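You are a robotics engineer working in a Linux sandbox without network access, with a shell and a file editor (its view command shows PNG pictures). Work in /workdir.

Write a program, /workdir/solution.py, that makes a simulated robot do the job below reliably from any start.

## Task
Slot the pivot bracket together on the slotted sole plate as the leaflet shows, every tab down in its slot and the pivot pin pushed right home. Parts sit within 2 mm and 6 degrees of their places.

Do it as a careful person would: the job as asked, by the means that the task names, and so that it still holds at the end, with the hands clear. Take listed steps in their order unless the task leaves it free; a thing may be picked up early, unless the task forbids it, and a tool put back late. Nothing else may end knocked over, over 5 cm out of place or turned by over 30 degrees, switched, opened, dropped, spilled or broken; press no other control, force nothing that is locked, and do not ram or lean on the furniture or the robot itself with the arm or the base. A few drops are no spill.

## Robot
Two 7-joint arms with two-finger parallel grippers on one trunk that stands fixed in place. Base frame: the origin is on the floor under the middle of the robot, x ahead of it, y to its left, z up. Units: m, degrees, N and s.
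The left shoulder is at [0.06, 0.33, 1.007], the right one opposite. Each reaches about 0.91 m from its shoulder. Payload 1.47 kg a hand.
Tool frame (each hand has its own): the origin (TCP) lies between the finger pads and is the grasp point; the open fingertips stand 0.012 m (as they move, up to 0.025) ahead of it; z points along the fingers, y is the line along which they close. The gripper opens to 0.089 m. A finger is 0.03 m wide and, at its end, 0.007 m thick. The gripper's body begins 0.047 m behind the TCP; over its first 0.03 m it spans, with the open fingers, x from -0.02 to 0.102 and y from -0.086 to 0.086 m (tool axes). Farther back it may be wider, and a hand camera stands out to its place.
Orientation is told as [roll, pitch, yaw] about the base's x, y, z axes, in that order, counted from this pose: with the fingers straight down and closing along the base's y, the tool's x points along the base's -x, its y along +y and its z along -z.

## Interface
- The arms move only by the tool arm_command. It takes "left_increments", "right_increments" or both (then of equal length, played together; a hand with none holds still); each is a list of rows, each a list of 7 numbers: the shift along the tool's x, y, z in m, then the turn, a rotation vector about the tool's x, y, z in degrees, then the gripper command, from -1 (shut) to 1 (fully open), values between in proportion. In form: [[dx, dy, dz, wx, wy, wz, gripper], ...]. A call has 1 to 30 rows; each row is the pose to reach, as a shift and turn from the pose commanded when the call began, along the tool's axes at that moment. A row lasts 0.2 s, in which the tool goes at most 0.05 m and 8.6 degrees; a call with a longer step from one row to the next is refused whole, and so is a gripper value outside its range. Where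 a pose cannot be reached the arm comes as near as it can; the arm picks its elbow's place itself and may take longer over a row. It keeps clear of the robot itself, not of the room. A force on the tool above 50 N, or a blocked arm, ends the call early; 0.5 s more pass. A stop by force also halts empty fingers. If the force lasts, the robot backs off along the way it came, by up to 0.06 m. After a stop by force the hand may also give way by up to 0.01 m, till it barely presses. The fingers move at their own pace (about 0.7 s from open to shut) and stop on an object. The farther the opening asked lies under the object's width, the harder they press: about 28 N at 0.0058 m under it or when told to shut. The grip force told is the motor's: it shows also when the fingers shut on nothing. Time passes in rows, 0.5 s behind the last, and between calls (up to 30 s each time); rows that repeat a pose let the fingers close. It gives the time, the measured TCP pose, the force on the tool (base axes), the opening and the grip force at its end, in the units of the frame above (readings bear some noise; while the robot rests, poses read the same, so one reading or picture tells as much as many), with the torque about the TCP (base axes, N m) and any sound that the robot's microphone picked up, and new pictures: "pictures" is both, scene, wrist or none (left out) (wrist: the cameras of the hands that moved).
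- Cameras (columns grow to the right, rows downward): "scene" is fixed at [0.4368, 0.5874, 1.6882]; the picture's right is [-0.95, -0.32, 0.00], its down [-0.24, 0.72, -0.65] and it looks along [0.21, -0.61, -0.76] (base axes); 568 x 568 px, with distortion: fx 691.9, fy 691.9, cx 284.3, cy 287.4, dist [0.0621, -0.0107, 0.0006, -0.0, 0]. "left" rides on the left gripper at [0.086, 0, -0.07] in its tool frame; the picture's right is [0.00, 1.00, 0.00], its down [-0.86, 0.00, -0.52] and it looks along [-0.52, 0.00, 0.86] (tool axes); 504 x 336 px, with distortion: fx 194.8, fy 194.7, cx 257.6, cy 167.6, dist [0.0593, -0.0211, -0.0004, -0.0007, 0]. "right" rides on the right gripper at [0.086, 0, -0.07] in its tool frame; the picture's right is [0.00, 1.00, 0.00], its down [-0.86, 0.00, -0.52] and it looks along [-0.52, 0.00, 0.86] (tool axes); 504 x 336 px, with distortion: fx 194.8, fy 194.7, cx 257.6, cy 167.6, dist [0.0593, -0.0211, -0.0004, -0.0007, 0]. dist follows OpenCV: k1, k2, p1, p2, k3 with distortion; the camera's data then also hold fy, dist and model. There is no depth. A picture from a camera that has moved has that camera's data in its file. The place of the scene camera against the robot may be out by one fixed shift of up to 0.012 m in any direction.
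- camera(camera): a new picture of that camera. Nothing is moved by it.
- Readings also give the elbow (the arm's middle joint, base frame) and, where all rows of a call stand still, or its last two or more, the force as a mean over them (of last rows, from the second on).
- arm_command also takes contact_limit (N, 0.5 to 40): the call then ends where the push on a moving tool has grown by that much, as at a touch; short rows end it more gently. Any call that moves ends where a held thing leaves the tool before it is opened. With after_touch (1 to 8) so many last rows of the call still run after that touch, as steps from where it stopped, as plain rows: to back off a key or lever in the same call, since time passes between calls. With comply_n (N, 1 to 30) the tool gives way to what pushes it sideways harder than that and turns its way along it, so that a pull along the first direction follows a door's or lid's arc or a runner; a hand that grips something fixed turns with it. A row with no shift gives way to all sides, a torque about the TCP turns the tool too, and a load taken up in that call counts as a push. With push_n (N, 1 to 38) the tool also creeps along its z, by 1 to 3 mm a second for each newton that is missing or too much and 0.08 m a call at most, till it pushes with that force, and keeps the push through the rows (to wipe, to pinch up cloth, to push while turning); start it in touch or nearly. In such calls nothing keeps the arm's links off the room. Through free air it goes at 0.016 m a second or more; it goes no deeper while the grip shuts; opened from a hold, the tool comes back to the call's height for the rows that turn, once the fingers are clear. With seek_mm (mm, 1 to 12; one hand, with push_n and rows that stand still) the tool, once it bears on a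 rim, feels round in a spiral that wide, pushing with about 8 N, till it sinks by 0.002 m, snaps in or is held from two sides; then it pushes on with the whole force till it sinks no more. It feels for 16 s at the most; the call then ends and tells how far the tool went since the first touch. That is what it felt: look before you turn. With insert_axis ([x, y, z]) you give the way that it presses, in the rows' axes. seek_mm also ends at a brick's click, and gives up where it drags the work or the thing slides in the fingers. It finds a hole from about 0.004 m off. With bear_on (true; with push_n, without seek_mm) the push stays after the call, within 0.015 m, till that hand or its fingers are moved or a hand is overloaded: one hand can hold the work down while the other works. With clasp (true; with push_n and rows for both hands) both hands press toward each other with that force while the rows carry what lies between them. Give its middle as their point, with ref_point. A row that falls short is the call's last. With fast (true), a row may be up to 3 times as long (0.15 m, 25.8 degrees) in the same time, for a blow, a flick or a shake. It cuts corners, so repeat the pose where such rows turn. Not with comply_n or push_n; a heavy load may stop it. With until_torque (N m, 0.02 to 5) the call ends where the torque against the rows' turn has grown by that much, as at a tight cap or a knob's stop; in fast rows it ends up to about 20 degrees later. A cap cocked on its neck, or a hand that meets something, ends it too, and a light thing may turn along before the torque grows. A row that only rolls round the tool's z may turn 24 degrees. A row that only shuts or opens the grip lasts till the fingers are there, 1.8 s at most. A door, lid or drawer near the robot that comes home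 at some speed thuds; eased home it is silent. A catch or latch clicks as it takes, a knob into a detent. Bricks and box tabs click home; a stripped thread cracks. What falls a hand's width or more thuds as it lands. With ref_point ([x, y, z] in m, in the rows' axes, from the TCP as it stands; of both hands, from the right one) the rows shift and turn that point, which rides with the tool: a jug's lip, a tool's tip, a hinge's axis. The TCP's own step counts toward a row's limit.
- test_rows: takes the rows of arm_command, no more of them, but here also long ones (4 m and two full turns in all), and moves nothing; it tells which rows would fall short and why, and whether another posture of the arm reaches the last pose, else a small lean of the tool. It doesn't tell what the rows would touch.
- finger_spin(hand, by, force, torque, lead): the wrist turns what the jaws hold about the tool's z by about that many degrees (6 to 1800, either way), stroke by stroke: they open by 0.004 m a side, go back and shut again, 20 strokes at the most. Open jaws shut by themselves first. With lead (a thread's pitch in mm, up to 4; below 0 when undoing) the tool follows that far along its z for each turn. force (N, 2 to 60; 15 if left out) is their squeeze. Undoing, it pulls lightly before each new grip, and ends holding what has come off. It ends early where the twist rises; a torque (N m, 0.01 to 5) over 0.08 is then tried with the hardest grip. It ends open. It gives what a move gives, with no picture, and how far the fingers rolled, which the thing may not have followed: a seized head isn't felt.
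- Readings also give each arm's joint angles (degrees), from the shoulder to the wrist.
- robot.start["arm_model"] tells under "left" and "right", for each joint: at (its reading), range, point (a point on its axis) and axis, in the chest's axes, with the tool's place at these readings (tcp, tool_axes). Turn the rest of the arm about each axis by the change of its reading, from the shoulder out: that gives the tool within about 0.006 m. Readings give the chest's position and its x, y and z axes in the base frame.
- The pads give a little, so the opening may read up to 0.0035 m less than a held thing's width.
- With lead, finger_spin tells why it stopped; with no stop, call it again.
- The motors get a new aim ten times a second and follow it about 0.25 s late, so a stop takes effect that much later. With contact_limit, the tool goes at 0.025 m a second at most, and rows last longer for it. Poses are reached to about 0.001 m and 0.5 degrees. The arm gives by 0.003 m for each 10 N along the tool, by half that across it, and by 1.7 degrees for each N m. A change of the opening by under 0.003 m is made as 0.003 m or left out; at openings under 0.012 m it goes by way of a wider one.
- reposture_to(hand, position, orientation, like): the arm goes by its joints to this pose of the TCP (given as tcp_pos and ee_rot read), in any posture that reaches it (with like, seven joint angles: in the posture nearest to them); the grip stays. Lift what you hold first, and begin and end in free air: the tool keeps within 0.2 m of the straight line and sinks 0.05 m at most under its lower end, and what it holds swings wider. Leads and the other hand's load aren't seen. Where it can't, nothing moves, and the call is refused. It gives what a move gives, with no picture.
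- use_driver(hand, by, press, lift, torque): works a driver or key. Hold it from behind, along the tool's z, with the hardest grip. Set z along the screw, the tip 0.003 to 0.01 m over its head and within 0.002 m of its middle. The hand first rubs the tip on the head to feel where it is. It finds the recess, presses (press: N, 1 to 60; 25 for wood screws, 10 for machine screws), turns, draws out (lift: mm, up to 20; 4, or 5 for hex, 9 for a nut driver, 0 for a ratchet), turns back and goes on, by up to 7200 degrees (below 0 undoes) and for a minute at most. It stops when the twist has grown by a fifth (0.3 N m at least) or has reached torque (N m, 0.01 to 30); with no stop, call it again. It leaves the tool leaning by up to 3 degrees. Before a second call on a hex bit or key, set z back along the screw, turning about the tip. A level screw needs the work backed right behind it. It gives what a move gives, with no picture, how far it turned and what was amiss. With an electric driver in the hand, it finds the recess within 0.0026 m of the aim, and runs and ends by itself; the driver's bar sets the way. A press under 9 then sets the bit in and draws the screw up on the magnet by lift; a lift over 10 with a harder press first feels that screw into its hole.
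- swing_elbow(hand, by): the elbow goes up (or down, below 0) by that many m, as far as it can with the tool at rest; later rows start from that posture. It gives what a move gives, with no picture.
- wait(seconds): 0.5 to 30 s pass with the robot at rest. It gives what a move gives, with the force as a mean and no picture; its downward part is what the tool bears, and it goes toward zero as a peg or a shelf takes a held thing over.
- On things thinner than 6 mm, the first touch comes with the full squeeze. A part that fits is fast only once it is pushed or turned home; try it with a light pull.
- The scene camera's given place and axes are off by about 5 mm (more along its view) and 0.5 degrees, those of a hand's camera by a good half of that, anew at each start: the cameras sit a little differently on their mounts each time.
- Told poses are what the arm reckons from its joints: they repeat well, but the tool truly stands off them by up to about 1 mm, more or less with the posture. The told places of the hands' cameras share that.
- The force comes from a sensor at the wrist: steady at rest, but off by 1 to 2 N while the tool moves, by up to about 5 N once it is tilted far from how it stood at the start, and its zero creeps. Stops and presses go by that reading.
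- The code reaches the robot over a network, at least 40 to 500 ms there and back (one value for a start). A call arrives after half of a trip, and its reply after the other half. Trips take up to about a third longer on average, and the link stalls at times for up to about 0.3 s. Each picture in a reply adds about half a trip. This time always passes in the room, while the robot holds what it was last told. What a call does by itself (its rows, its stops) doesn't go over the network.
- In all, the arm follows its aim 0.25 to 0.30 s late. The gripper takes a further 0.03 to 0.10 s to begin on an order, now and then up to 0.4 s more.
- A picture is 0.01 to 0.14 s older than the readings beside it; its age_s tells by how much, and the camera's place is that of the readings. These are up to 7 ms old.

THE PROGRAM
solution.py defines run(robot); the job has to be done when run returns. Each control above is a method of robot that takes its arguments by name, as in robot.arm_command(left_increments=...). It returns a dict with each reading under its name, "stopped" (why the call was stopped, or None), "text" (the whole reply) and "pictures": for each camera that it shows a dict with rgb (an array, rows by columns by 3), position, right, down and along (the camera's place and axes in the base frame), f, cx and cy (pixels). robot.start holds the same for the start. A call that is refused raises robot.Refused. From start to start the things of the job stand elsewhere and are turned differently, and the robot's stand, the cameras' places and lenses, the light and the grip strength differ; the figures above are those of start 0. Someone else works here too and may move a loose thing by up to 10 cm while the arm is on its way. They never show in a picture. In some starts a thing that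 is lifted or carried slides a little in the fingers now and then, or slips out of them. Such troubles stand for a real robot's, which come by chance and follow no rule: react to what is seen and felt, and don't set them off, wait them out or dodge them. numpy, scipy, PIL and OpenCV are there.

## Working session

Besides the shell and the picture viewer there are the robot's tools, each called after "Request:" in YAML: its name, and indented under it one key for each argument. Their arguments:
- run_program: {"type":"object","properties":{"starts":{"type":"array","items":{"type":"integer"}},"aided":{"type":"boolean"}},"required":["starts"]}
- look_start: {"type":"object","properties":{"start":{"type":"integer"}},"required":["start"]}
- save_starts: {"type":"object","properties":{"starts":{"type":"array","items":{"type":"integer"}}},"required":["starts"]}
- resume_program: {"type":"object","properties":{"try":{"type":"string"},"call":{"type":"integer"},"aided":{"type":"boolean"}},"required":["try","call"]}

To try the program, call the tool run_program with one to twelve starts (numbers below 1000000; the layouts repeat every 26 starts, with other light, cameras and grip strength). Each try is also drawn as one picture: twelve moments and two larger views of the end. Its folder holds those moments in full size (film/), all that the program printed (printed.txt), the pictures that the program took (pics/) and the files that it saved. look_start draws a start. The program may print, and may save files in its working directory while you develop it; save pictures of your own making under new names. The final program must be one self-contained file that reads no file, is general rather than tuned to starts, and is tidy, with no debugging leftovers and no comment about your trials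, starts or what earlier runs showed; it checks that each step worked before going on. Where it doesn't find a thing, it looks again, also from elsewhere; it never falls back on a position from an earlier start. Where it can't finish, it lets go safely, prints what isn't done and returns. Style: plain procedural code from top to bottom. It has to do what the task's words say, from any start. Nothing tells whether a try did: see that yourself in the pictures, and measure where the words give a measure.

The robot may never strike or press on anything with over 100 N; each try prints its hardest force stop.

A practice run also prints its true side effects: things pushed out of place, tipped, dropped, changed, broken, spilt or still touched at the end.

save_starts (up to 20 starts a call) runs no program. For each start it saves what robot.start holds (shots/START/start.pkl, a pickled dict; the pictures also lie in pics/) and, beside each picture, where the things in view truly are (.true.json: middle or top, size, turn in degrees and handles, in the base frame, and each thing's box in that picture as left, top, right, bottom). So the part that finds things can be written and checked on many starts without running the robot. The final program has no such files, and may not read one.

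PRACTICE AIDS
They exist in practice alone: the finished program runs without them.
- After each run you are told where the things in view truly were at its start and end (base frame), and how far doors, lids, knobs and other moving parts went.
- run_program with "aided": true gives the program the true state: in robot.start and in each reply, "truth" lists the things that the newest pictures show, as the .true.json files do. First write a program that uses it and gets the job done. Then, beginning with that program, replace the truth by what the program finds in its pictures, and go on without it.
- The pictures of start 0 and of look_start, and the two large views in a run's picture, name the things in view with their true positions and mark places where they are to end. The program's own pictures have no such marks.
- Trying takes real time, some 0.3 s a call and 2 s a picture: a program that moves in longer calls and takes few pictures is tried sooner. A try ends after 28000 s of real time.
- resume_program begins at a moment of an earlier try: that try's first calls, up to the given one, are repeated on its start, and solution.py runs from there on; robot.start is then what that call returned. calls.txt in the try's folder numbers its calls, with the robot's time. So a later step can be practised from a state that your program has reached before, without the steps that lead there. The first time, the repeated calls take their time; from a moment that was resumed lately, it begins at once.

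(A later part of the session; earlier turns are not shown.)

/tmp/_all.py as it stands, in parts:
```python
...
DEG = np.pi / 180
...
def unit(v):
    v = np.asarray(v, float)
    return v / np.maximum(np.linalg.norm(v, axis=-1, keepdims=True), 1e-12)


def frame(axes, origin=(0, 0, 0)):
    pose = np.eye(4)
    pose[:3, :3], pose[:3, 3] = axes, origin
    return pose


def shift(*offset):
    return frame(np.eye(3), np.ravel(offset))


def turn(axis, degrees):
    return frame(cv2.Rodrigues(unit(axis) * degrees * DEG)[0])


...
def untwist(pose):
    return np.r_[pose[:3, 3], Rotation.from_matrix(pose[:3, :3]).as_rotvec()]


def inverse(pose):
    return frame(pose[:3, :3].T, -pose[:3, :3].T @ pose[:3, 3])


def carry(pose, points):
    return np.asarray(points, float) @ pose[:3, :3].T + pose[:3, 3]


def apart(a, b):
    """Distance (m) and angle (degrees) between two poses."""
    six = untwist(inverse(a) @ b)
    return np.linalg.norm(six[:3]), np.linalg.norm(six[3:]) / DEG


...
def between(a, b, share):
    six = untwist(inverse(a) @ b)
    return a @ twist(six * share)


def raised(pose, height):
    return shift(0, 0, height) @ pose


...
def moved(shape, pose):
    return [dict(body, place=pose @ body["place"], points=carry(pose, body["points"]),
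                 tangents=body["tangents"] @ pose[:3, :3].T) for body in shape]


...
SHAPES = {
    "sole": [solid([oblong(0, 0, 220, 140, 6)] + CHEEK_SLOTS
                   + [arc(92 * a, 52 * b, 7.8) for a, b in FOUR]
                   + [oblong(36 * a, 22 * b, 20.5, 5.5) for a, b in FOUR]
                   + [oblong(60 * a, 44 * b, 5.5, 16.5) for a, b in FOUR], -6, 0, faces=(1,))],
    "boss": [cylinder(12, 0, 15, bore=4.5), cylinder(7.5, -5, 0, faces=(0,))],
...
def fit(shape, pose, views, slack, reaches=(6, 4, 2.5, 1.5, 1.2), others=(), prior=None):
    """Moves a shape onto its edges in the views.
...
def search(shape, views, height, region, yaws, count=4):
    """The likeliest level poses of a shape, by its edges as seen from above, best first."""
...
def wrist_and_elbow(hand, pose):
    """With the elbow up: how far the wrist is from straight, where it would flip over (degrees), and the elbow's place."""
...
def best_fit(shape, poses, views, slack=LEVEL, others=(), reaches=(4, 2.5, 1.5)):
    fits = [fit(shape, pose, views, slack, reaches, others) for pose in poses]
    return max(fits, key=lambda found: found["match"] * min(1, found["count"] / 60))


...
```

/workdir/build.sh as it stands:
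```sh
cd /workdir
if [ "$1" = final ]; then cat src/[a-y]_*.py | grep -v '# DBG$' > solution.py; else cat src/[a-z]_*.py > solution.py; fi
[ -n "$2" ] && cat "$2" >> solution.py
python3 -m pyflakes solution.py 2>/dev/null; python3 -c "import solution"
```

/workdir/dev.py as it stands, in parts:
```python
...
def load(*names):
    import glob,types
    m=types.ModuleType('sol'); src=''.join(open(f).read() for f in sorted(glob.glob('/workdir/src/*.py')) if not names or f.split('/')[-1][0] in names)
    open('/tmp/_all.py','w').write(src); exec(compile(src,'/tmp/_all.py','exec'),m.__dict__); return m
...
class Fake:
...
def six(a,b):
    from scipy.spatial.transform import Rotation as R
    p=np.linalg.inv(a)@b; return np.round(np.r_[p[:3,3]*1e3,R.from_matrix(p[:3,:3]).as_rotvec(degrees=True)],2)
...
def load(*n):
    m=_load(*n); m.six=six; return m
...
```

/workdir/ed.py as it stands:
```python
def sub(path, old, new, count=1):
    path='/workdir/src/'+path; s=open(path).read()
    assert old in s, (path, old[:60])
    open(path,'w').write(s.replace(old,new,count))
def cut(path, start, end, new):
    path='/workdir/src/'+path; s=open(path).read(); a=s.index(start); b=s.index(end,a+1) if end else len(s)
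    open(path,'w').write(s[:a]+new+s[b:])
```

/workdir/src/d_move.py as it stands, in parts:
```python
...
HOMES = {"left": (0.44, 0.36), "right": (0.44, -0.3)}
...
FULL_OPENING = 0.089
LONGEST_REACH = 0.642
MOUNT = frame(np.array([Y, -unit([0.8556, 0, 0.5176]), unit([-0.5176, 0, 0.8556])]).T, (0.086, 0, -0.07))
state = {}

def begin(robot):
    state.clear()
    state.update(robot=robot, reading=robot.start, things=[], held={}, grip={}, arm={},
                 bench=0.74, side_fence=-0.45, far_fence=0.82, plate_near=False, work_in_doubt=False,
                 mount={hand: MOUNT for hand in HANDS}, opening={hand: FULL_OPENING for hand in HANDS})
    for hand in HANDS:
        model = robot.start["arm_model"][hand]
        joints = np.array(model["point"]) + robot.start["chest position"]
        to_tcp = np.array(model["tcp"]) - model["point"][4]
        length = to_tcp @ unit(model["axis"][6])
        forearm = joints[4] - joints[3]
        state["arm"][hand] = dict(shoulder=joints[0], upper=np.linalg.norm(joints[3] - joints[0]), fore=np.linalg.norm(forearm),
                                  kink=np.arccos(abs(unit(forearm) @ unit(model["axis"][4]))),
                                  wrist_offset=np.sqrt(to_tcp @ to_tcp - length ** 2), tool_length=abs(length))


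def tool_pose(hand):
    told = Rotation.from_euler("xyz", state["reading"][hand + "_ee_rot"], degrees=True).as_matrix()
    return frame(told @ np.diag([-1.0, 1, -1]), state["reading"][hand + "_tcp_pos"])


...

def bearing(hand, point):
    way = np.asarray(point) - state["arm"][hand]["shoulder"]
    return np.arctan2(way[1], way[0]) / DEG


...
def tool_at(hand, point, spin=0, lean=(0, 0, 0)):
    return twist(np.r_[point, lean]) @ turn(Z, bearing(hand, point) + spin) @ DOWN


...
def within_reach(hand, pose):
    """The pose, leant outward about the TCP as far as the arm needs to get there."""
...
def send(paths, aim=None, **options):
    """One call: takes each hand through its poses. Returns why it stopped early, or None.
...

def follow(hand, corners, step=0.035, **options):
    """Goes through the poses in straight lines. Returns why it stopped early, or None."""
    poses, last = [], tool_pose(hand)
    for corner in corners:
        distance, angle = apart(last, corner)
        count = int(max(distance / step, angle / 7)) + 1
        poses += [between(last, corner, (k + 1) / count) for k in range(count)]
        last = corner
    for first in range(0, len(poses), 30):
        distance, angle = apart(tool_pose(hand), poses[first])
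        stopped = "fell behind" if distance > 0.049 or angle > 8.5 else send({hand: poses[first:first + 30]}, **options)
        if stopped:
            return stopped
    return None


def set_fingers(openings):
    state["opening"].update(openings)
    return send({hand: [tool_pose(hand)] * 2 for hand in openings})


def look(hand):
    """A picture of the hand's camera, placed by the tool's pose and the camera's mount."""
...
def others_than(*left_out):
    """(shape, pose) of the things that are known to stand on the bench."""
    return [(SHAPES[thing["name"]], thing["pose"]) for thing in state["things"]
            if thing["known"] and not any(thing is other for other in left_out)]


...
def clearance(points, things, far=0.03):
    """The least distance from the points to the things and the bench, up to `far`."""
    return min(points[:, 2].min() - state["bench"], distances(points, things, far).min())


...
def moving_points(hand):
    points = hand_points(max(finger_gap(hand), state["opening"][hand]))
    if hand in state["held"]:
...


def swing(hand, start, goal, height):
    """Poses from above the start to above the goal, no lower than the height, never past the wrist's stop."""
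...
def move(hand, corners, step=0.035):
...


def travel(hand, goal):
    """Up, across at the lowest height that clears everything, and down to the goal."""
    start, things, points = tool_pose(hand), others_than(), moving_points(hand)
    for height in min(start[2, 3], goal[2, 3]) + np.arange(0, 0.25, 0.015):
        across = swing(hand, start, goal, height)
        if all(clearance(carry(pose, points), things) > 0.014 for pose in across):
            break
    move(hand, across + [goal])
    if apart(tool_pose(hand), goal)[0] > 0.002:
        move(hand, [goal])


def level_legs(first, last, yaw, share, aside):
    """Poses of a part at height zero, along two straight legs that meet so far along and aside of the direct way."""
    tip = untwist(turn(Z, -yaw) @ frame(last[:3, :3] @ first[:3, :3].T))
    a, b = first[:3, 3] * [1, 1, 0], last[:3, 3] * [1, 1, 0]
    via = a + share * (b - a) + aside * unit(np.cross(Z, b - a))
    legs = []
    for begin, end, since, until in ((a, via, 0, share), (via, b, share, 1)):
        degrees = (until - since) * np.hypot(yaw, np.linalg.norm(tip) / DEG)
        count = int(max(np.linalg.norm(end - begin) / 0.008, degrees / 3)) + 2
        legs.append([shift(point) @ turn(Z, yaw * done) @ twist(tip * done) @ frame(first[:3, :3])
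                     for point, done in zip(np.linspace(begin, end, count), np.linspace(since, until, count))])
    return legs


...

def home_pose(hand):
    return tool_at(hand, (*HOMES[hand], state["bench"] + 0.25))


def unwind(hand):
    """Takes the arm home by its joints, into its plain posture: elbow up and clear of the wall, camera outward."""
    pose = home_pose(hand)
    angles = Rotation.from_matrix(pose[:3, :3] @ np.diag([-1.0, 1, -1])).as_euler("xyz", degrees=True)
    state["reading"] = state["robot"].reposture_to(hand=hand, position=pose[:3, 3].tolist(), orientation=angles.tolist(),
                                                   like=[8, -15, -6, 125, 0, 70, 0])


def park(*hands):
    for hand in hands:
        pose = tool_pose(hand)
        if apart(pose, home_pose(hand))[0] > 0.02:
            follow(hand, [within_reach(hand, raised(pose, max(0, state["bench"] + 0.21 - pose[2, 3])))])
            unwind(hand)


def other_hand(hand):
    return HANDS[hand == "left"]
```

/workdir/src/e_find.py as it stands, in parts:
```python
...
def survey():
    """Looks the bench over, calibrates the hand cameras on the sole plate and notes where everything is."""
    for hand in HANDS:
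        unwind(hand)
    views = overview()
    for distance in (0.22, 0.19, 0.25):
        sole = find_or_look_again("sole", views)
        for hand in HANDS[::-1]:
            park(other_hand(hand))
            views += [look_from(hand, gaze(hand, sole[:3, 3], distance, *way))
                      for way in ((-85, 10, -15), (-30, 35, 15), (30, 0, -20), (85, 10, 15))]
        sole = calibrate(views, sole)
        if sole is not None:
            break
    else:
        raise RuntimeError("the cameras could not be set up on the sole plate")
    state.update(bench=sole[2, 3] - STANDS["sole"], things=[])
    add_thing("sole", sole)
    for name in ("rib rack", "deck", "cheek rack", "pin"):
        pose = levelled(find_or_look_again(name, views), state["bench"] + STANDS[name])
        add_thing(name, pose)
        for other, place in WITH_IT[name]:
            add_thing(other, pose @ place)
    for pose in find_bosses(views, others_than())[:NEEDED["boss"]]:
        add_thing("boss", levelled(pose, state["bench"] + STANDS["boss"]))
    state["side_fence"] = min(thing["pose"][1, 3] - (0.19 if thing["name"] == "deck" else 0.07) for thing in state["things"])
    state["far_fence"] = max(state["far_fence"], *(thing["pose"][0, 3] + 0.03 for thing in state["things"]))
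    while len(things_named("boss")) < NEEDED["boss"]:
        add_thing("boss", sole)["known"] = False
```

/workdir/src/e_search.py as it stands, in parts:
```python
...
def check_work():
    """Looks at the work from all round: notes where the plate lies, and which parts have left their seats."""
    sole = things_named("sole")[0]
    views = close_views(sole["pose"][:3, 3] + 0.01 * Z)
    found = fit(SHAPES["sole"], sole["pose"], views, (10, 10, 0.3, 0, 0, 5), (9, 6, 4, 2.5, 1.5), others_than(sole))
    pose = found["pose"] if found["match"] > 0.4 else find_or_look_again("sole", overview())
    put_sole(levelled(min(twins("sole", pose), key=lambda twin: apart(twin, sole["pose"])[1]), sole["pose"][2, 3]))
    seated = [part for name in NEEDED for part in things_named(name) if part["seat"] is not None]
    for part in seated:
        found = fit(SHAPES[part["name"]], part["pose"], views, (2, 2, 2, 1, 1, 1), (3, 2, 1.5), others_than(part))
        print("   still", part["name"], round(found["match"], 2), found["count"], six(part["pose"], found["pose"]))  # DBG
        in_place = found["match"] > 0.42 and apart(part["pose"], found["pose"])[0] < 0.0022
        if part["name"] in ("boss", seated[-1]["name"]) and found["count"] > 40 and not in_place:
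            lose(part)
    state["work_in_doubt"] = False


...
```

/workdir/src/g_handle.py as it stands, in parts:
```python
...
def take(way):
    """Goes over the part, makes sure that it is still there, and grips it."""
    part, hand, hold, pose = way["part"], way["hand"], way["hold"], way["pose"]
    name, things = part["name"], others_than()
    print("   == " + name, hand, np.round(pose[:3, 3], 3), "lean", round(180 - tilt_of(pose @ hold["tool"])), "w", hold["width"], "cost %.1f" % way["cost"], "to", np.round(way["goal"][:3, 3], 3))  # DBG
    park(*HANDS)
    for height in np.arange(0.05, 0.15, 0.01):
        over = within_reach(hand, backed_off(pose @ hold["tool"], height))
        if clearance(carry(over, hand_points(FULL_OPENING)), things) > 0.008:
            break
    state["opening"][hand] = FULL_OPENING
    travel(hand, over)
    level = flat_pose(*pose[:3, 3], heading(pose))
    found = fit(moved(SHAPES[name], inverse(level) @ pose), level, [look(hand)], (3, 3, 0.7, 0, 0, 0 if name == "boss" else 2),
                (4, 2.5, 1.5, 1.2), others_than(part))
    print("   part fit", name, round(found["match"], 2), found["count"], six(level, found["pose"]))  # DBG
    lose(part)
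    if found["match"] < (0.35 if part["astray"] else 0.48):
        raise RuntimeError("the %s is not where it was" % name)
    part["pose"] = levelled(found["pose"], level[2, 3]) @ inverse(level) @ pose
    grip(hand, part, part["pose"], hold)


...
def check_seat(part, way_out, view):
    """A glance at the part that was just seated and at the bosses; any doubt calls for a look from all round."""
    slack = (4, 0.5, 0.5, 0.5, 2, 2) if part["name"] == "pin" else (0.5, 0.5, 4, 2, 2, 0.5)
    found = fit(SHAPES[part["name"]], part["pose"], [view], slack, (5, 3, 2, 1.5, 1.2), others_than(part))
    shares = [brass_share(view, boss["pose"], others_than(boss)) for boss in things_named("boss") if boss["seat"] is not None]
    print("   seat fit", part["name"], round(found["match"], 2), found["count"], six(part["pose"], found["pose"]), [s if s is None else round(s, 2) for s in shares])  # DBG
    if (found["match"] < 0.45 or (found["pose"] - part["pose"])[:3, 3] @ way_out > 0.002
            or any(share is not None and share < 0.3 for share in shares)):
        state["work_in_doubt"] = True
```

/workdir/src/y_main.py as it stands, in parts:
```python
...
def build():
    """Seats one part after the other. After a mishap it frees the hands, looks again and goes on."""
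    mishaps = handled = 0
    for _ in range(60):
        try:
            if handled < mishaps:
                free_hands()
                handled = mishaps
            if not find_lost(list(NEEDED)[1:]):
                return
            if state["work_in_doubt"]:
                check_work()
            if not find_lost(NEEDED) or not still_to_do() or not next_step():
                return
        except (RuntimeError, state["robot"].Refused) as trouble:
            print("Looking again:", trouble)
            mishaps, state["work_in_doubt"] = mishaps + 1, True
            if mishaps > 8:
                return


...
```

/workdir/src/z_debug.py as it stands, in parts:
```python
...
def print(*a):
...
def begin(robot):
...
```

```bash
cd /workdir && cat > t11.py <<'EOF'
from dev import *
import sys
m=load(*"abcdefghy"); F=Fake(10); m.begin(F)
def moves(run):
    out=[]
    with open(f'runs/{run}/moves.pkl','rb') as f:
        while True:
            try: out.append(pickle.load(f))
            except EOFError: return out
def chain(hand,q):
    M=F.start['arm_model'][hand]; P=m.shift(F.start['chest position']); pts=[];axs=[]
    for a,at,p,ax in zip(q,M['at'],M['point'],M['axis']):
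        pts.append(m.carry(P,p)); axs.append(P[:3,:3]@m.unit(ax))
        P=P@m.shift(p)@m.turn(ax,a-at)@m.shift(-np.array(p))
    T=np.array(M['tool_axes'],float).T; u,_,vt=np.linalg.svd(T)
    return P@m.frame(u@vt,M['tcp']),np.array(pts),np.array(axs)
def sim(hand,q,poses,W=np.ones(7),damp=1e-3,sub=2,rw=1,null=None):
    q=np.array(q,float); off=None
    last=chain(hand,q)[0]
    for goal in poses:
        for k in range(sub):
            tgt=m.between(last,goal,(k+1)/sub)
            for _ in range(3):
                T,p,a=chain(hand,q)
                J=np.vstack([np.cross(a,T[:3,3]-p).T,rw*a.T])
                e=np.r_[tgt[:3,3]-T[:3,3],rw*cv2.Rodrigues(tgt[:3,:3]@T[:3,:3].T)[0].ravel()]
                q+=(W*(J.T@np.linalg.solve((J*W)@J.T+damp**2*np.eye(6),e)))/m.DEG
        last=goal
    return q
if __name__=='__main__':
    print(F.start['arm_model']['right'].keys())
    for d in moves('034_start10'):
        h=d['hand']; T,p,a=chain(h,d['q1']); q=sim(h,d['q0'],d['poses']); p2=chain(h,q)[1]
        if len(d['poses'])>5: print(h[0],len(d['poses']),'fk',six(T,d['t1'])[:3].round(0),'el true',np.round(d['elbow'],3)[1],'sim %.3f up %.3f'%(p2[3,1],m.wrist_and_elbow(h,d['t1'])[1][1]),np.round(q-d['q1']),np.round(d['q1']))
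EOF
python3 t11.py
```

```text
dict_keys(['at', 'range', 'point', 'axis', 'slides', 'tcp', 'tool_axes'])
l 7 fk [-0.  0.  1.] el true 0.328 sim 0.328 up 0.327 [ 0.  0. -0. -0. -0. -0.  1.] [  8.  -1.  -5. 131.   0.  35.  -0.]
l 9 fk [-0. -0. -0.] el true 0.309 sim 0.308 up 0.315 [ 0.  0. -0. -0.  0.  0. -0.] [ 6. 36. -4. 79.  3. 50. -2.]
l 9 fk [ 1. -0. -1.] el true 0.251 sim 0.251 up 0.249 [ 0. -1. -0.  1.  0. -1. -0.] [18. 48.  1. 60. -1. 58.  0.]
l 9 fk [ 0.  0. -0.] el true 0.285 sim 0.284 up 0.281 [ 0.  0. -0. -1. -0.  1. -0.] [ 22.  11.   5. 117.  -2.  37.   1.]
r 7 fk [-0. -0. -0.] el true -0.33 sim -0.330 up -0.329 [ 0. -0. -0.  0. -0. -0.  1.] [  5.  -1.  -4. 131.   0.  35.  -0.]
r 9 fk [ 0.  0. -0.] el true -0.323 sim -0.322 up -0.330 [ 0.  0. -0. -1. -0.  0. -0.] [ 3. 36. -4. 80.  3. 50. -2.]
r 9 fk [-0.  0.  0.] el true -0.269 sim -0.269 up -0.267 [-0. -0. -0.  0.  0. -0. -0.] [15. 43.  1. 68. -1. 54.  1.]
r 9 fk [-0. -0. -0.] el true -0.294 sim -0.293 up -0.290 [ 0.  0. -0. -0.  0. -0. -0.] [ 18.  10.   4. 117.  -2.  38.   1.]
r 17 fk [-0.  0. -0.] el true -0.216 sim -0.215 up -0.235 [ 0.  0. -0. -0.  0.  0.  0.] [ 36.  36. -14.  83. -10.  55.  98.]
r 15 fk [ 0. -1. -0.] el true -0.341 sim -0.341 up -0.315 [-0.  0.  0.  0.  0. -0. -0.] [-18.  16.  32. 124.  45.  12. -17.]
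r 14 fk [-0.  0. -0.] el true -0.223 sim -0.223 up -0.212 [-0.  0.  0. -0. -0.  0.  0.] [ 24.  49.   6.  57. -24.  79. -13.]
r 15 fk [ 0. -0.  0.] el true -0.36 sim -0.361 up -0.308 [-0.  0.  0.  0. -0. -0. -0.] [-15.  39.  30.  83.  -3.  55. -91.]
l 27 fk [-0. -0. -0.] el true 0.22 sim 0.217 up 0.209 [ 1.  0. -2. -1.  2.  1. -1.] [ 22.  56.  12.  52.   8.  58. -97.]
l 14 fk [-0. -1. -0.] el true 0.148 sim 0.146 up 0.188 [ 1.  0. -1.  0.  1. -0. -1.] [ 64.  38. -29.  96.  -8.  17. -13.]
l 14 fk [ 0. -0. -0.] el true 0.201 sim 0.200 up 0.211 [ 0. -0. -1.  1.  1. -0. -0.] [29. 58. -6. 46. 30. 66. 11.]
l 14 fk [ 0.  0. -0.] el true 0.108 sim 0.109 up 0.140 [-1. -0.  1. -0. -2.  0.  1.] [ 60.  60. -36.  51.  16.  59.  87.]
l 21 fk [ 0.  1. -0.] el true 0.263 sim 0.260 up 0.274 [ 1.  0. -2. -0.  1.  0. -0.] [ 16.  50.  -2.  63.  31.  79. -25.]
l 13 fk [ 1.  0. -1.] el true 0.142 sim 0.146 up 0.188 [-1. -1.  2.  0. -2. -0.  1.] [ 77.  35. -38. 105. -23.  38.  34.]
r 13 fk [-0. -1. -0.] el true -0.265 sim -0.265 up -0.254 [ 0. -0. -0.  0.  0. -0. -0.] [ 22.  21.   7. 113.  -6.  26.   4.]
r 8 fk [ 0. -0. -1.] el true -0.144 sim -0.144 up -0.143 [ 0. -0. -0.  0. -0. -0.  0.] [ 47.  50.  -4.  63. -27.  78.  23.]
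r 13 fk [-0.  0.  0.] el true -0.339 sim -0.337 up -0.294 [ 1. -0. -1.  0.  0.  0.  0.] [-10.  32.  29. 104.  32.  40. -40.]
r 12 fk [-0. -0.  0.] el true -0.178 sim -0.178 up -0.188 [ 0. -0. -1.  0.  0. -0.  0.] [ 58.  30. -15. 104. -41.  43.  44.]
r 13 fk [-1.  0.  0.] el true -0.29 sim -0.288 up -0.274 [ 0.  0. -0. -0.  0.  0.  0.] [  6.  50.  14.  64.  19.  75. -20.]
r 22 fk [ 0. -0. -0.] el true -0.289 sim -0.291 up -0.252 [-1.  0.  1.  0. -1.  0.  1.] [   7.   26.   23.  107.  -17.   31. -110.]
l 25 fk [ 0. -0. -0.] el true 0.282 sim 0.280 up 0.275 [ 1. -0. -1.  0.  2. -0. -1.] [  14.   26.    4.  104.   -4.   30. -119.]
l 22 fk [-0. -1. -0.] el true 0.304 sim 0.304 up 0.316 [ 0.  0. -0. -0. -0.  0.  0.] [  6.  53.  -3.  56.  32.  81. -24.]
l 12 fk [ 0.  0. -1.] el true 0.146 sim 0.145 up 0.173 [ 0.  1. -1. -1.  1.  1. -0.] [ 48.  55. -25.  58.  -9.  76.  14.]
l 7 fk [-0.  0.  0.] el true 0.222 sim 0.226 up 0.248 [-1. -1.  2.  1. -1. -1.  0.] [ 30.  45. -16.  66.  12.  71.  -6.]
l 8 fk [-0. -1. -0.] el true 0.312 sim 0.311 up 0.325 [ 1. -0. -1.  0.  0.  0.  0.] [  5.  31.  -0. 100.  49.  48. -48.]
l 12 fk [ 1.  1. -1.] el true 0.139 sim 0.140 up 0.208 [-0. -0.  1. -0. -1.  0.  1.] [ 71.  39. -44. 103. -13.  37.  27.]
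l 22 fk [-0.  0. -0.] el true 0.177 sim 0.178 up 0.266 [-0. -0.  0.  0. -0. -0. -0.] [ 60.  35. -45. 101.  38.  38.  97.]
r 17 fk [-0.  1. -0.] el true -0.218 sim -0.218 up -0.204 [ 0.  0. -0. -0.  0.  0. -0.] [28. 39.  8. 84. -8. 37.  5.]
l 13 fk [-0.  0.  0.] el true 0.293 sim 0.292 up 0.297 [ 1.  0. -1. -0.  0.  1. -0.] [ 10.  32.   2.  91.  30.  69. -30.]
l 13 fk [ 0. -1.  0.] el true 0.221 sim 0.219 up 0.223 [ 1.  0. -1. -0. -0.  0.  0.] [ 60.  17. -16. 121. -47.  42.  53.]
l 13 fk [0. 1. 0.] el true 0.314 sim 0.313 up 0.314 [ 0. -0. -0.  0.  0. -0.  0.] [  4.  17.   8. 120.  50.  44. -55.]
r 14 fk [-0.  0.  0.] el true -0.262 sim -0.261 up -0.251 [ 1.  0. -0. -0.  1.  0. -0.] [ 27.  17.  10. 119.  -6.  24.   4.]
r 8 fk [-0. -0.  0.] el true -0.322 sim -0.322 up -0.280 [ 0. -0. -0.  0. -0. -0.  0.] [ -6.  28.  30. 110.  34.  39. -42.]
r 12 fk [-0.  0. -0.] el true -0.183 sim -0.184 up -0.185 [-0. -0. -0.  0. -0. -0. -0.] [ 62.  26. -11. 109. -45.  44.  49.]
r 13 fk [-0. -0. -1.] el true -0.272 sim -0.271 up -0.253 [ 0.  0. -0. -0.  1.  0. -0.] [ 11.  44.  15.  74.  20.  72. -22.]
r 22 fk [-0. -0.  0.] el true -0.282 sim -0.281 up -0.246 [ 1. -0. -1.  1.  0. -1.  0.] [   9.   22.   27.  112.  -18.   29. -110.]
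l 30 fk [ 1. -1. -1.] el true 0.228 sim 0.226 up 0.211 [ 1. -0. -1. -0.  1. -0. -1.] [  21.   51.   11.   63.  -11.   47. -116.]
l 12 fk [ 0.  0. -0.] el true 0.214 sim 0.216 up 0.216 [-1.  0.  1. -0. -1.  0.  1.] [ 28.  46.  -1.  71.   2.  43. -62.]
l 12 fk [-0.  0.  0.] el true 0.192 sim 0.191 up 0.213 [ 0.  0. -1. -0.  1.  0. -1.] [ 37.  46. -12.  74.  12.  42.  -6.]
r 24 fk [-0.  1. -0.] el true -0.237 sim -0.238 up -0.241 [-0.  0.  0. -0.  0.  0. -0.] [ 25.  40.  -2.  81.   1.  39. 121.]
r 13 fk [ 1. -0. -0.] el true -0.163 sim -0.164 up -0.173 [-0. -0.  0.  0. -1.  0.  1.] [ 44.  48. -11.  74. -34.  51.  95.]
r 7 fk [ 1. -0. -1.] el true -0.26 sim -0.260 up -0.245 [-0.  0.  0. -1. -0.  1.  0.] [17. 37.  8. 87. -8. 36. 66.]
r 15 fk [-1. -1.  1.] el true -0.386 sim -0.388 up -0.306 [-0.  0.  1.  0. -1.  0.  0.] [-20.  52.  42.  81.   4.  44. -19.]
r 12 fk [-0. -1. -1.] el true -0.188 sim -0.189 up -0.182 [-0.  0.  0. -0. -0.  0.  0.] [ 36.  44.  -1.  79. -43.  52.  39.]
```

```bash
cd /workdir && cat > q.py <<'EOF'
import re,glob
O={2:.05,5:.05,7:.05,1:-.05,4:-.05,8:-.05,14:-.05,10:-.1}
for f in sorted(glob.glob('runs/02[4]*/log.txt')+glob.glob('runs/033*/log.txt')):
    n=int(re.search(r'start(\d+)',f).group(1)); wall=-.48+O.get(n%26,0); L=open(f).read().split('\n'); out=[]
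    for i,l in enumerate(L):
        g=re.match(r' +([\d.]+) r n(\d+) .* w([\d.-]+) q7 (-?\d+) el(-?[\d.]+)',l)
        if g and float(g.group(5))-wall<0.095: out.append('%s(w%d q7 %s)%.2f%s'%(g.group(1),float(g.group(3)),g.group(4),float(g.group(5))-wall,'!' if 'leant' in L[i+1] else ''))
    if out: print(f[5:-8],len(out),' '.join(out)[:600])
EOF
python3 q.py
```

```text
024_start0 1 438.3(w88 q7 -48)0.09
024_start12 2 404.7(w88 q7 -45)0.09 633.0(w88 q7 9)0.09
024_start14 1 152.2(w0 q7 -112)0.07
024_start15 7 271.8(w88 q7 95)0.03! 272.8(w88 q7 95)0.03! 273.8(w88 q7 94)0.03! 274.8(w88 q7 94)0.03! 275.7(w88 q7 94)0.03! 276.8(w88 q7 94)0.03 277.7(w88 q7 93)0.03!
024_start7 9 159.0(w88 q7 0)0.09 426.7(w88 q7 2)0.09 465.8(w88 q7 6)0.06 466.5(w88 q7 5)0.06 640.1(w15 q7 2)0.09 669.7(w88 q7 1)0.09 709.5(w88 q7 10)0.05! 711.4(w88 q7 9)0.06! 712.5(w88 q7 8)0.05!
033_start19 17 280.2(w88 q7 -78)0.06 777.6(w88 q7 -6)0.05! 778.6(w88 q7 -6)0.05 780.0(w88 q7 -6)0.04! 781.0(w88 q7 -6)0.04! 782.1(w88 q7 -6)0.04! 783.1(w88 q7 -6)0.04 784.1(w88 q7 -6)0.04! 785.1(w88 q7 -6)0.04 786.1(w88 q7 -6)0.04! 787.2(w88 q7 -6)0.04 788.2(w88 q7 -5)0.04! 789.2(w88 q7 -5)0.04 790.2(w88 q7 -5)0.04! 791.0(w88 q7 -5)0.04! 816.3(w88 q7 -5)0.05! 817.6(w88 q7 -4)0.04
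033_start2 34 769.3(w88 q7 -45)0.04! 770.5(w88 q7 -45)0.04 772.0(w88 q7 -45)0.04 773.1(w88 q7 -45)0.04 809.6(w88 q7 -45)0.04! 810.8(w88 q7 -45)0.04 812.5(w88 q7 -45)0.05 813.6(w88 q7 -45)0.05 849.1(w88 q7 -39)0.03! 850.3(w88 q7 -39)0.03! 851.8(w88 q7 -39)0.04! 853.0(w88 q7 -39)0.04 889.5(w88 q7 -44)0.04! 890.6(w88 q7 -44)0.04 892.2(w88 q7 -44)0.04 893.4(w88 q7 -44)0.05 928.2(w88 q7 -44)0.04! 929.4(w88 q7 -44)0.04 931.0(w88 q7 -44)0.04 932.2(w88 q7 -44)0.04 967.0(w88 q7 -39)0.03! 968.2(w88 q7 -39)0.03! 970.0(w88 q7 -39)0.03! 971.3(w88 q7 -39)0.04 1005.3(w88 q7 -39)0.03! 1006.5(w88 q7 -39)0.03! 1008.6(w88 q7 
```

```bash
cd /workdir && cat > q2.py <<'EOF'
from ed import *
sub('d_move.py','''LONGEST_REACH = 0.642
''','''LONGEST_REACH = 0.642
PLAIN_POSTURE = (8, -15, -6, 125, 0, 70, 0)
''')
sub('d_move.py','side_fence=-0.45','side_fence=-0.43')
sub('d_move.py','''def bearing(hand, point):''','''def arm_at(hand, angles):
    """The tool's pose, the places of the joints and their axes at these joint angles."""
    model, link = state["robot"].start["arm_model"][hand], shift(state["robot"].start["chest position"])
    places, axes = [], []
    for angle, zero, point, axis in zip(angles, model["at"], np.array(model["point"]), model["axis"]):
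        places.append(carry(link, point))
        axes.append(link[:3, :3] @ axis)
        link = link @ shift(point) @ turn(axis, angle - zero) @ shift(-point)
    return link @ frame(np.transpose(model["tool_axes"]), model["tcp"]), np.array(places), np.array(axes)


def postures(hand, angles, poses, elbow_up=False):
    """Joint angles and elbow places along these tool poses, when the joints move as little as they can."""
    track, elbows = [], []
    for pose in poses:
        for share in (0.5, 1, 1):
            tool, places, axes = arm_at(hand, angles)
            rows = [np.cross(axes, tool[:3, 3] - places).T, axes.T]
            errors = [pose[:3, 3] - tool[:3, 3], untwist(pose @ inverse(tool))[3:]]
            if elbow_up:
                rows.append(0.3 * np.cross(axes, places[3] - places).T * (np.arange(7) < 3))
                errors.append(0.3 * (wrist_and_elbow(hand, pose)[1] - places[3]))
            rows = np.vstack(rows)
            angles = angles + share * np.linalg.solve(rows.T @ rows + 1e-4 * np.eye(7), rows.T @ np.concatenate(errors)) / DEG
        track.append(angles)
        elbows.append(places[3])
    return np.array(track), np.array(elbows)


def bearing(hand, point):''')
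cut('d_move.py','def follow(','def set_fingers','''def rows_through(hand, corners, step=0.035):
    """Poses that lead from the tool's place through the corners in straight lines, one for each row."""
    poses, last = [], tool_pose(hand)
    for corner in corners:
        distance, angle = apart(last, corner)
        count = int(max(distance / step, angle / 7)) + 1
        poses += [between(last, corner, (k + 1) / count) for k in range(count)]
        last = corner
    return poses


def follow(hand, corners, step=0.035, **options):
    """Goes through the poses in straight lines. Returns why it stopped early, or None."""
    poses = rows_through(hand, corners, step)
    elbows = postures(hand, state["reading"][hand + "_joint angles"], poses)[1]
    if elbows[:, 1].min() < min(state["side_fence"] + 0.068, state["reading"][hand + "_elbow"][1] - 0.005):
        return "the elbow would meet the wall"
    for first in range(0, len(poses), 30):
        distance, angle = apart(tool_pose(hand), poses[first])
        stopped = "fell behind" if distance > 0.049 or angle > 8.5 else send({hand: poses[first:first + 30]}, **options)
        if stopped:
            return stopped
    return None


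''')
cut('d_move.py','def travel(','def level_legs','''def home_pose(hand):
    return tool_at(hand, (*HOMES[hand], state["bench"] + 0.25))


def well_above(hand, pose):
    return within_reach(hand, raised(pose, max(0, state["bench"] + 0.21 - pose[2, 3])))


def go_by_joints(hand, pose):
    """Rises clear of everything and takes the arm to a high pose by its joints, with the elbow up."""
    if tool_pose(hand)[2, 3] < state["bench"] + 0.2:
        move(hand, [well_above(hand, tool_pose(hand))])
    like = postures(hand, PLAIN_POSTURE, [home_pose(hand)] * 2 + swing(hand, home_pose(hand), pose, 0), elbow_up=True)[0][-1]
    angles = Rotation.from_matrix(pose[:3, :3] @ np.diag([-1.0, 1, -1])).as_euler("xyz", degrees=True)
    state["reading"] = state["robot"].reposture_to(hand=hand, position=pose[:3, 3].tolist(), orientation=angles.tolist(),
                                                   like=like.tolist())


def park(*hands):
    for hand in hands:
        if apart(tool_pose(hand), home_pose(hand))[0] > 0.02:
            go_by_joints(hand, home_pose(hand))


def keeps_posture(hand, poses):
    """Whether the arm would pass these poses with its elbow up, clear of the wall and of its joints' stops."""
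    track, elbows = postures(hand, state["reading"][hand + "_joint angles"], poses)
    low, high = np.transpose(state["robot"].start["arm_model"][hand]["range"])
    strays = np.linalg.norm(elbows - [wrist_and_elbow(hand, pose)[1] for pose in poses], axis=1)
    return strays.max() < 0.08 and elbows[:, 1].min() > state["side_fence"] + 0.085 and np.all((track > low) & (track < high))


def travel(hand, goal):
    """Takes the empty hand up, across at the lowest height that clears everything, and down to the goal."""
    start, things, points = tool_pose(hand), others_than(), moving_points(hand)
    for height in min(start[2, 3], goal[2, 3]) + np.arange(0, 0.25, 0.015):
        across = swing(hand, start, goal, height)
        if all(clearance(carry(pose, points), things) > 0.014 for pose in across):
            break
    if not keeps_posture(hand, rows_through(hand, across + [goal])):
        go_by_joints(hand, well_above(hand, goal))
        print("   by joints", hand, state["reading"]["t"], np.round(state["reading"][hand + "_joint angles"]), np.round(state["reading"][hand + "_elbow"] - wrist_and_elbow(hand, tool_pose(hand))[1], 3), six(tool_pose(hand), well_above(hand, goal)), state["reading"]["stopped"])  # DBG
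        across = []
    move(hand, across + [goal])
    if apart(tool_pose(hand), goal)[0] > 0.002:
        move(hand, [goal])


''')
s=open('src/d_move.py').read(); a=s.rindex('def home_pose'); b=s.index('def other_hand'); open('src/d_move.py','w').write(s[:a]+s[b:])
sub('e_find.py','        unwind(hand)','        go_by_joints(hand, home_pose(hand))')
EOF
python3 q2.py; grep -n unwind src/*.py; cat > q.py <<'EOF'
from t11 import *
import time
print(np.array(F.start['arm_model']['right']['range']).T)
for d in moves('034_start10'):
    h=d['hand']; t=time.time(); tr,el=m.postures(h,d['q0'],d['poses']); t=time.time()-t
    like=m.postures(h,m.PLAIN_POSTURE,[m.home_pose(h)]*2+m.swing(h,m.home_pose(h),d['t1'],0),True)[0][-1]; T,p,a=m.arm_at(h,like)
    if len(d['poses'])>12: print(h[0],len(d['poses']),'%.0f'%((el[-1,1]-d['elbow'][1])*1e3),np.abs(tr[-1]-d['q1']).max().round(1),'%.3f'%t,like.round(),np.abs(six(T,d['t1'])).max(),((p[3]-m.wrist_and_elbow(h,d['t1'])[1])*1e3).round())
for h in m.HANDS: print(m.postures(h,m.PLAIN_POSTURE,[m.home_pose(h)]*4,True)[0][-1])
EOF
python3 q.py; grep -E "still|boss seen" runs/033_start18/log.txt; grep -B8 "TROUBLE" runs/033_start21/log.txt | cut -c1-200
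```

```text
[[-175. -116. -175.   -3. -175.  -95. -175.]
 [ 175.  118.  175.  181.  175.  178.  175.]]
r 17 1 0.4 0.014 [ 28.  35.  -3.  83. -18.  56. 103.] 0.04 [-0. -0.  0.]
r 15 0 0.5 0.012 [  1.  14.  13. 122.  55.  16. -24.] 0.18 [-2. -1.  1.]
r 14 0 0.4 0.012 [ 28.  49.  -3.  57. -18.  78. -16.] 0.03 [-0. -0.  0.]
r 15 -1 0.3 0.012 [   5.   35.    3.   82.   18.   56. -103.] 0.05 [-0. -0.  0.]
l 27 -3 1.8 0.022 [  26.   55.    3.   51.   17.   58. -100.] 0.01 [-0.  0.  0.]
l 14 -2 1.3 0.012 [ 44.  34.  -6.  94. -38.  22.   7.] 0.07 [-1.  0.  1.]
l 14 -1 1.0 0.011 [25. 58.  4. 46. 21. 65. 14.] 0.07 [ 0. -0. -0.]
l 14 1 1.7 0.011 [ 45.  55.  -3.  51. -17.  59. 100.] 0.06 [ 0. -0. -0.]
l 21 -3 1.8 0.017 [ 12.  49.   4.  63.  26.  77. -23.] 0.06 [-0.  0.  0.]
l 13 4 2.3 0.011 [ 50.  29.  -6. 103. -45.  46.  47.] 0.19 [-2.  2.  2.]
r 13 0 0.5 0.011 [ 29.  21.   0. 113.  -0.  26.   0.] 0.0 [-0. -0.  0.]
r 13 2 0.6 0.011 [  9.  29.   7. 103.  46.  46. -48.] 0.2 [-3. -1.  2.]
r 13 2 0.4 0.011 [ 12.  49.   4.  64.  27.  77. -23.] 0.09 [-0. -0.  1.]
r 22 -2 1.4 0.018 [  28.   24.    0.  107.    1.   29. -122.] 0.0 [ 0. -0.  0.]
l 25 -2 1.8 0.020 [  18.   26.    0.  104.    0.   30. -121.] 0.0 [0. 0. 0.]
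l 22 -0 0.4 0.018 [  2.  53.   4.  57.  26.  79. -22.] 0.03 [-0.  0.  0.]
l 22 1 0.5 0.018 [ 21.  26.  -0. 103.  -1.  31. 122.] 0.01 [ 0. -0. -0.]
r 17 0 0.4 0.014 [34. 39.  0. 84.  0. 37. -0.] 0.0 [-0. -0.  0.]
l 13 -1 0.8 0.011 [  8.  33.   5.  91.  28.  68. -29.] 0.14 [-1.  0.  1.]
l 13 -2 1.1 0.010 [ 54.  17.  -9. 120. -50.  43.  54.] 0.28 [-3.  3.  2.]
l 13 -1 0.3 0.011 [  3.  17.   9. 120.  50.  43. -55.] 0.29 [-4.  1.  2.]
r 14 1 0.6 0.011 [ 36.  17.   0. 119.  -0.  24.   0.] 0.0 [-0. -0.  0.]
r 13 1 0.6 0.011 [ 18.  43.   4.  73.  27.  74. -25.] 0.11 [-1. -0.  1.]
r 22 1 1.0 0.018 [  34.   20.    0.  113.    1.   28. -123.] 0.0 [ 0. -0.  0.]
l 30 -2 1.2 0.024 [  27.   50.    0.   63.    0.   47. -121.] 0.0 [0. 0. 0.]
r 24 -1 0.4 0.019 [ 23.  40.  -0.  81.  -1.  39. 122.] 0.0 [-0.  0.  0.]
r 13 -1 0.7 0.010 [ 40.  47.  -5.  74. -39.  53.  97.] 0.13 [-1. -0.  1.]
r 15 -2 1.1 0.012 [  5.  44.   5.  79.  40.  51. -38.] 0.14 [-1. -0.  1.]
[ -4.47 -17.85  -0.01 131.3   -0.    66.54   0.02]
[  4.53 -17.88  -0.   131.31  -0.    66.56   0.02]
   still boss 0.75 220 [-0.38 -1.55 -1.53 -0.97  0.14 -0.  ]
   still boss 0.76 331 [ 0.01 -0.39 -0.82  0.15  0.44  0.  ]
   still boss 0.81 387 [-0.32  0.19 -0.96  0.62 -0.51 -0.1 ]
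   still boss 0.72 314 [-1.47 -0.83 -1.7  -0.44  0.82  0.16]
   still long rib 0.72 450 [-0.19 -0.22  0.01  0.16  0.25 -0.05]
   still long rib 0.79 397 [ 0.03  0.48  0.26 -0.01  0.09 -0.05]
   still cross rib 0.77 413 [ 0.17 -0.47 -0.9   0.16  0.17 -0.17]
   still cross rib 0.88 498 [ 0.27  0.12 -0.07  0.51 -0.47 -0.1 ]
   still deck 0.8 1647 [ 0.34 -0.07 -0.06 -0.14 -0.15 -0.04]
   still cheek 0.79 809 [ 0.01  0.5  -0.15  0.41 -0.17 -0.11]
  boss seen [ 0.694 -0.109  0.745] 0 0.8 400
  boss seen [ 0.59  -0.108  0.745] 1 0.78 436
   still boss 0.69 407 [-0.34 -0.34 -0.21 -0.69  0.19  0.  ]
   still boss 0.73 384 [ 0.33  0.05  0.08  0.16  0.05 -0.  ]
   still boss 0.78 331 [-0.32  0.96 -0.64  0.44 -0.31  0.  ]
   still boss 0.71 376 [ 0.13 -0.27  0.33 -0.01  0.39  0.  ]
   still long rib 0.75 396 [-0.69 -0.06  0.63 -0.02 -0.09 -0.25]
   still long rib 0.77 414 [-1.28  0.53  0.47  0.01  0.21 -0.28]
   still cross rib 0.7 507 [-0.05  0.26 -0.13  0.53 -0.08  1.13]
   still cross rib 0.75 470 [ 0.54  0.09 -0.07  0.4  -0.59  0.25]
   still deck 0.76 1191 [ 1.16 -0.12  0.42  0.42 -0.09 -0.12]
   still cheek 0.64 651 [ 0.25  0.32  0.97 -0.9  -0.45  0.19]
   still cheek 0.71 685 [ 0.35  0.32  0.31 -1.23  0.14  0.62]
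   still pin 0.69 508 [-1.    0.02  0.23  0.01 -0.3   0.11]
   still boss 0.8 325 [-0.61  0.28 -1.34 -0.18  0.8  -0.  ]
   still boss 0.75 306 [-0.64  0.68 -1.22  0.11  0.84  0.  ]
   still boss 0.74 396 [ 0.06 -0.42 -1.38 -0.27  0.38  0.  ]
   == boss right [ 0.837 -0.212  0.745] lean 20 w 0.024 cost 3.3 to [ 0.737 -0.071  0.746]
       257.5 r n3 [ 0.612 -0.065  0.95 ] e[-0.3 -0.2  0.1] a0.0 F[0.5, -0.3, 0.2] T[0.03, 0.08, 0.03] w88.3 q7 -116 el-0.30 s0.481 q6 37 pred 37 -0.28  
       264.7 r n17 [ 0.832 -0.211  0.826] e[ 0.2 -1.3 -0.9] a0.2 F[0.5, 0.5, -0.3] T[-0.07, 0.06, -0.02] w88.3 q7 30 el-0.27 s0.633 q6 50 pred 52 -0.27  
      look #37 right
   part fit boss 0.34 84 [ 0.41 -1.59 -0.07  0.    0.    0.  ]
TROUBLE 264.7 the boss is not where it was
```

```bash
cd /workdir && cat > q2.py <<'EOF'
from ed import *
sub('d_move.py','PLAIN_POSTURE = (8, -15, -6, 125, 0, 70, 0)','PLAIN_POSTURE = (0, -18, 0, 131, 0, 67, 0)')
sub('e_search.py','''        in_place = found["match"] > 0.42 and apart(part["pose"], found["pose"])[0] < 0.0022
''','''        off = (found["pose"] - part["pose"])[:3, 3]
        in_place = found["match"] > 0.42 and np.linalg.norm(off) < 0.0032 and off[2] < 0.002
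''')
sub('g_handle.py','''    found = fit(moved(SHAPES[name], inverse(level) @ pose), level, [look(hand)], (3, 3, 0.7, 0, 0, 0 if name == "boss" else 2),
                (4, 2.5, 1.5, 1.2), others_than(part))
''','''    starts = [shift(0.003 * way) @ level for way in ([0 * X, X, -X, Y, -Y] if name == "boss" else [0 * X])]
    found = best_fit(moved(SHAPES[name], inverse(level) @ pose), starts, [look(hand)], (3, 3, 0.7, 0, 0, 2 * (name != "boss")),
                     others_than(part), (4, 2.5, 1.5, 1.2))
''')
sub('g_handle.py','share < 0.3','share < 0.2')
sub('y_main.py','mishaps > 8','mishaps > 10')
EOF
python3 q2.py; sed -i 's/shift(0.003 \* way) @ level for way in/shift(0.003 * aside) @ level for aside in/' src/g_handle.py; sh build.sh
cat > res.py <<'EOF'
"""summary of runs: python3 res.py 035"""
import sys,glob,re
for f in sorted(glob.glob('runs/%s*/log.txt'%sys.argv[1])):
    L=open(f).read().split('\n')
    print(f[5:-8],'joints',sum('by joints' in l for l in L),'leant',sum('leant' in l for l in L),'checks',sum(l.startswith('   still boss') for l in L)//4,'holds',sum(l.startswith('  hold') for l in L),'retry',[l.split()[1] for l in L if re.match(r'   in .* (left|right) [12] ',l)],'maxstuck',max([int(l.split()[1]) for l in L if l.startswith('      feel')]+[0]),'heard',[l.strip()[9:50] for l in L if '>> heard' in l][:5])
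EOF
```

```text
(no output)
```

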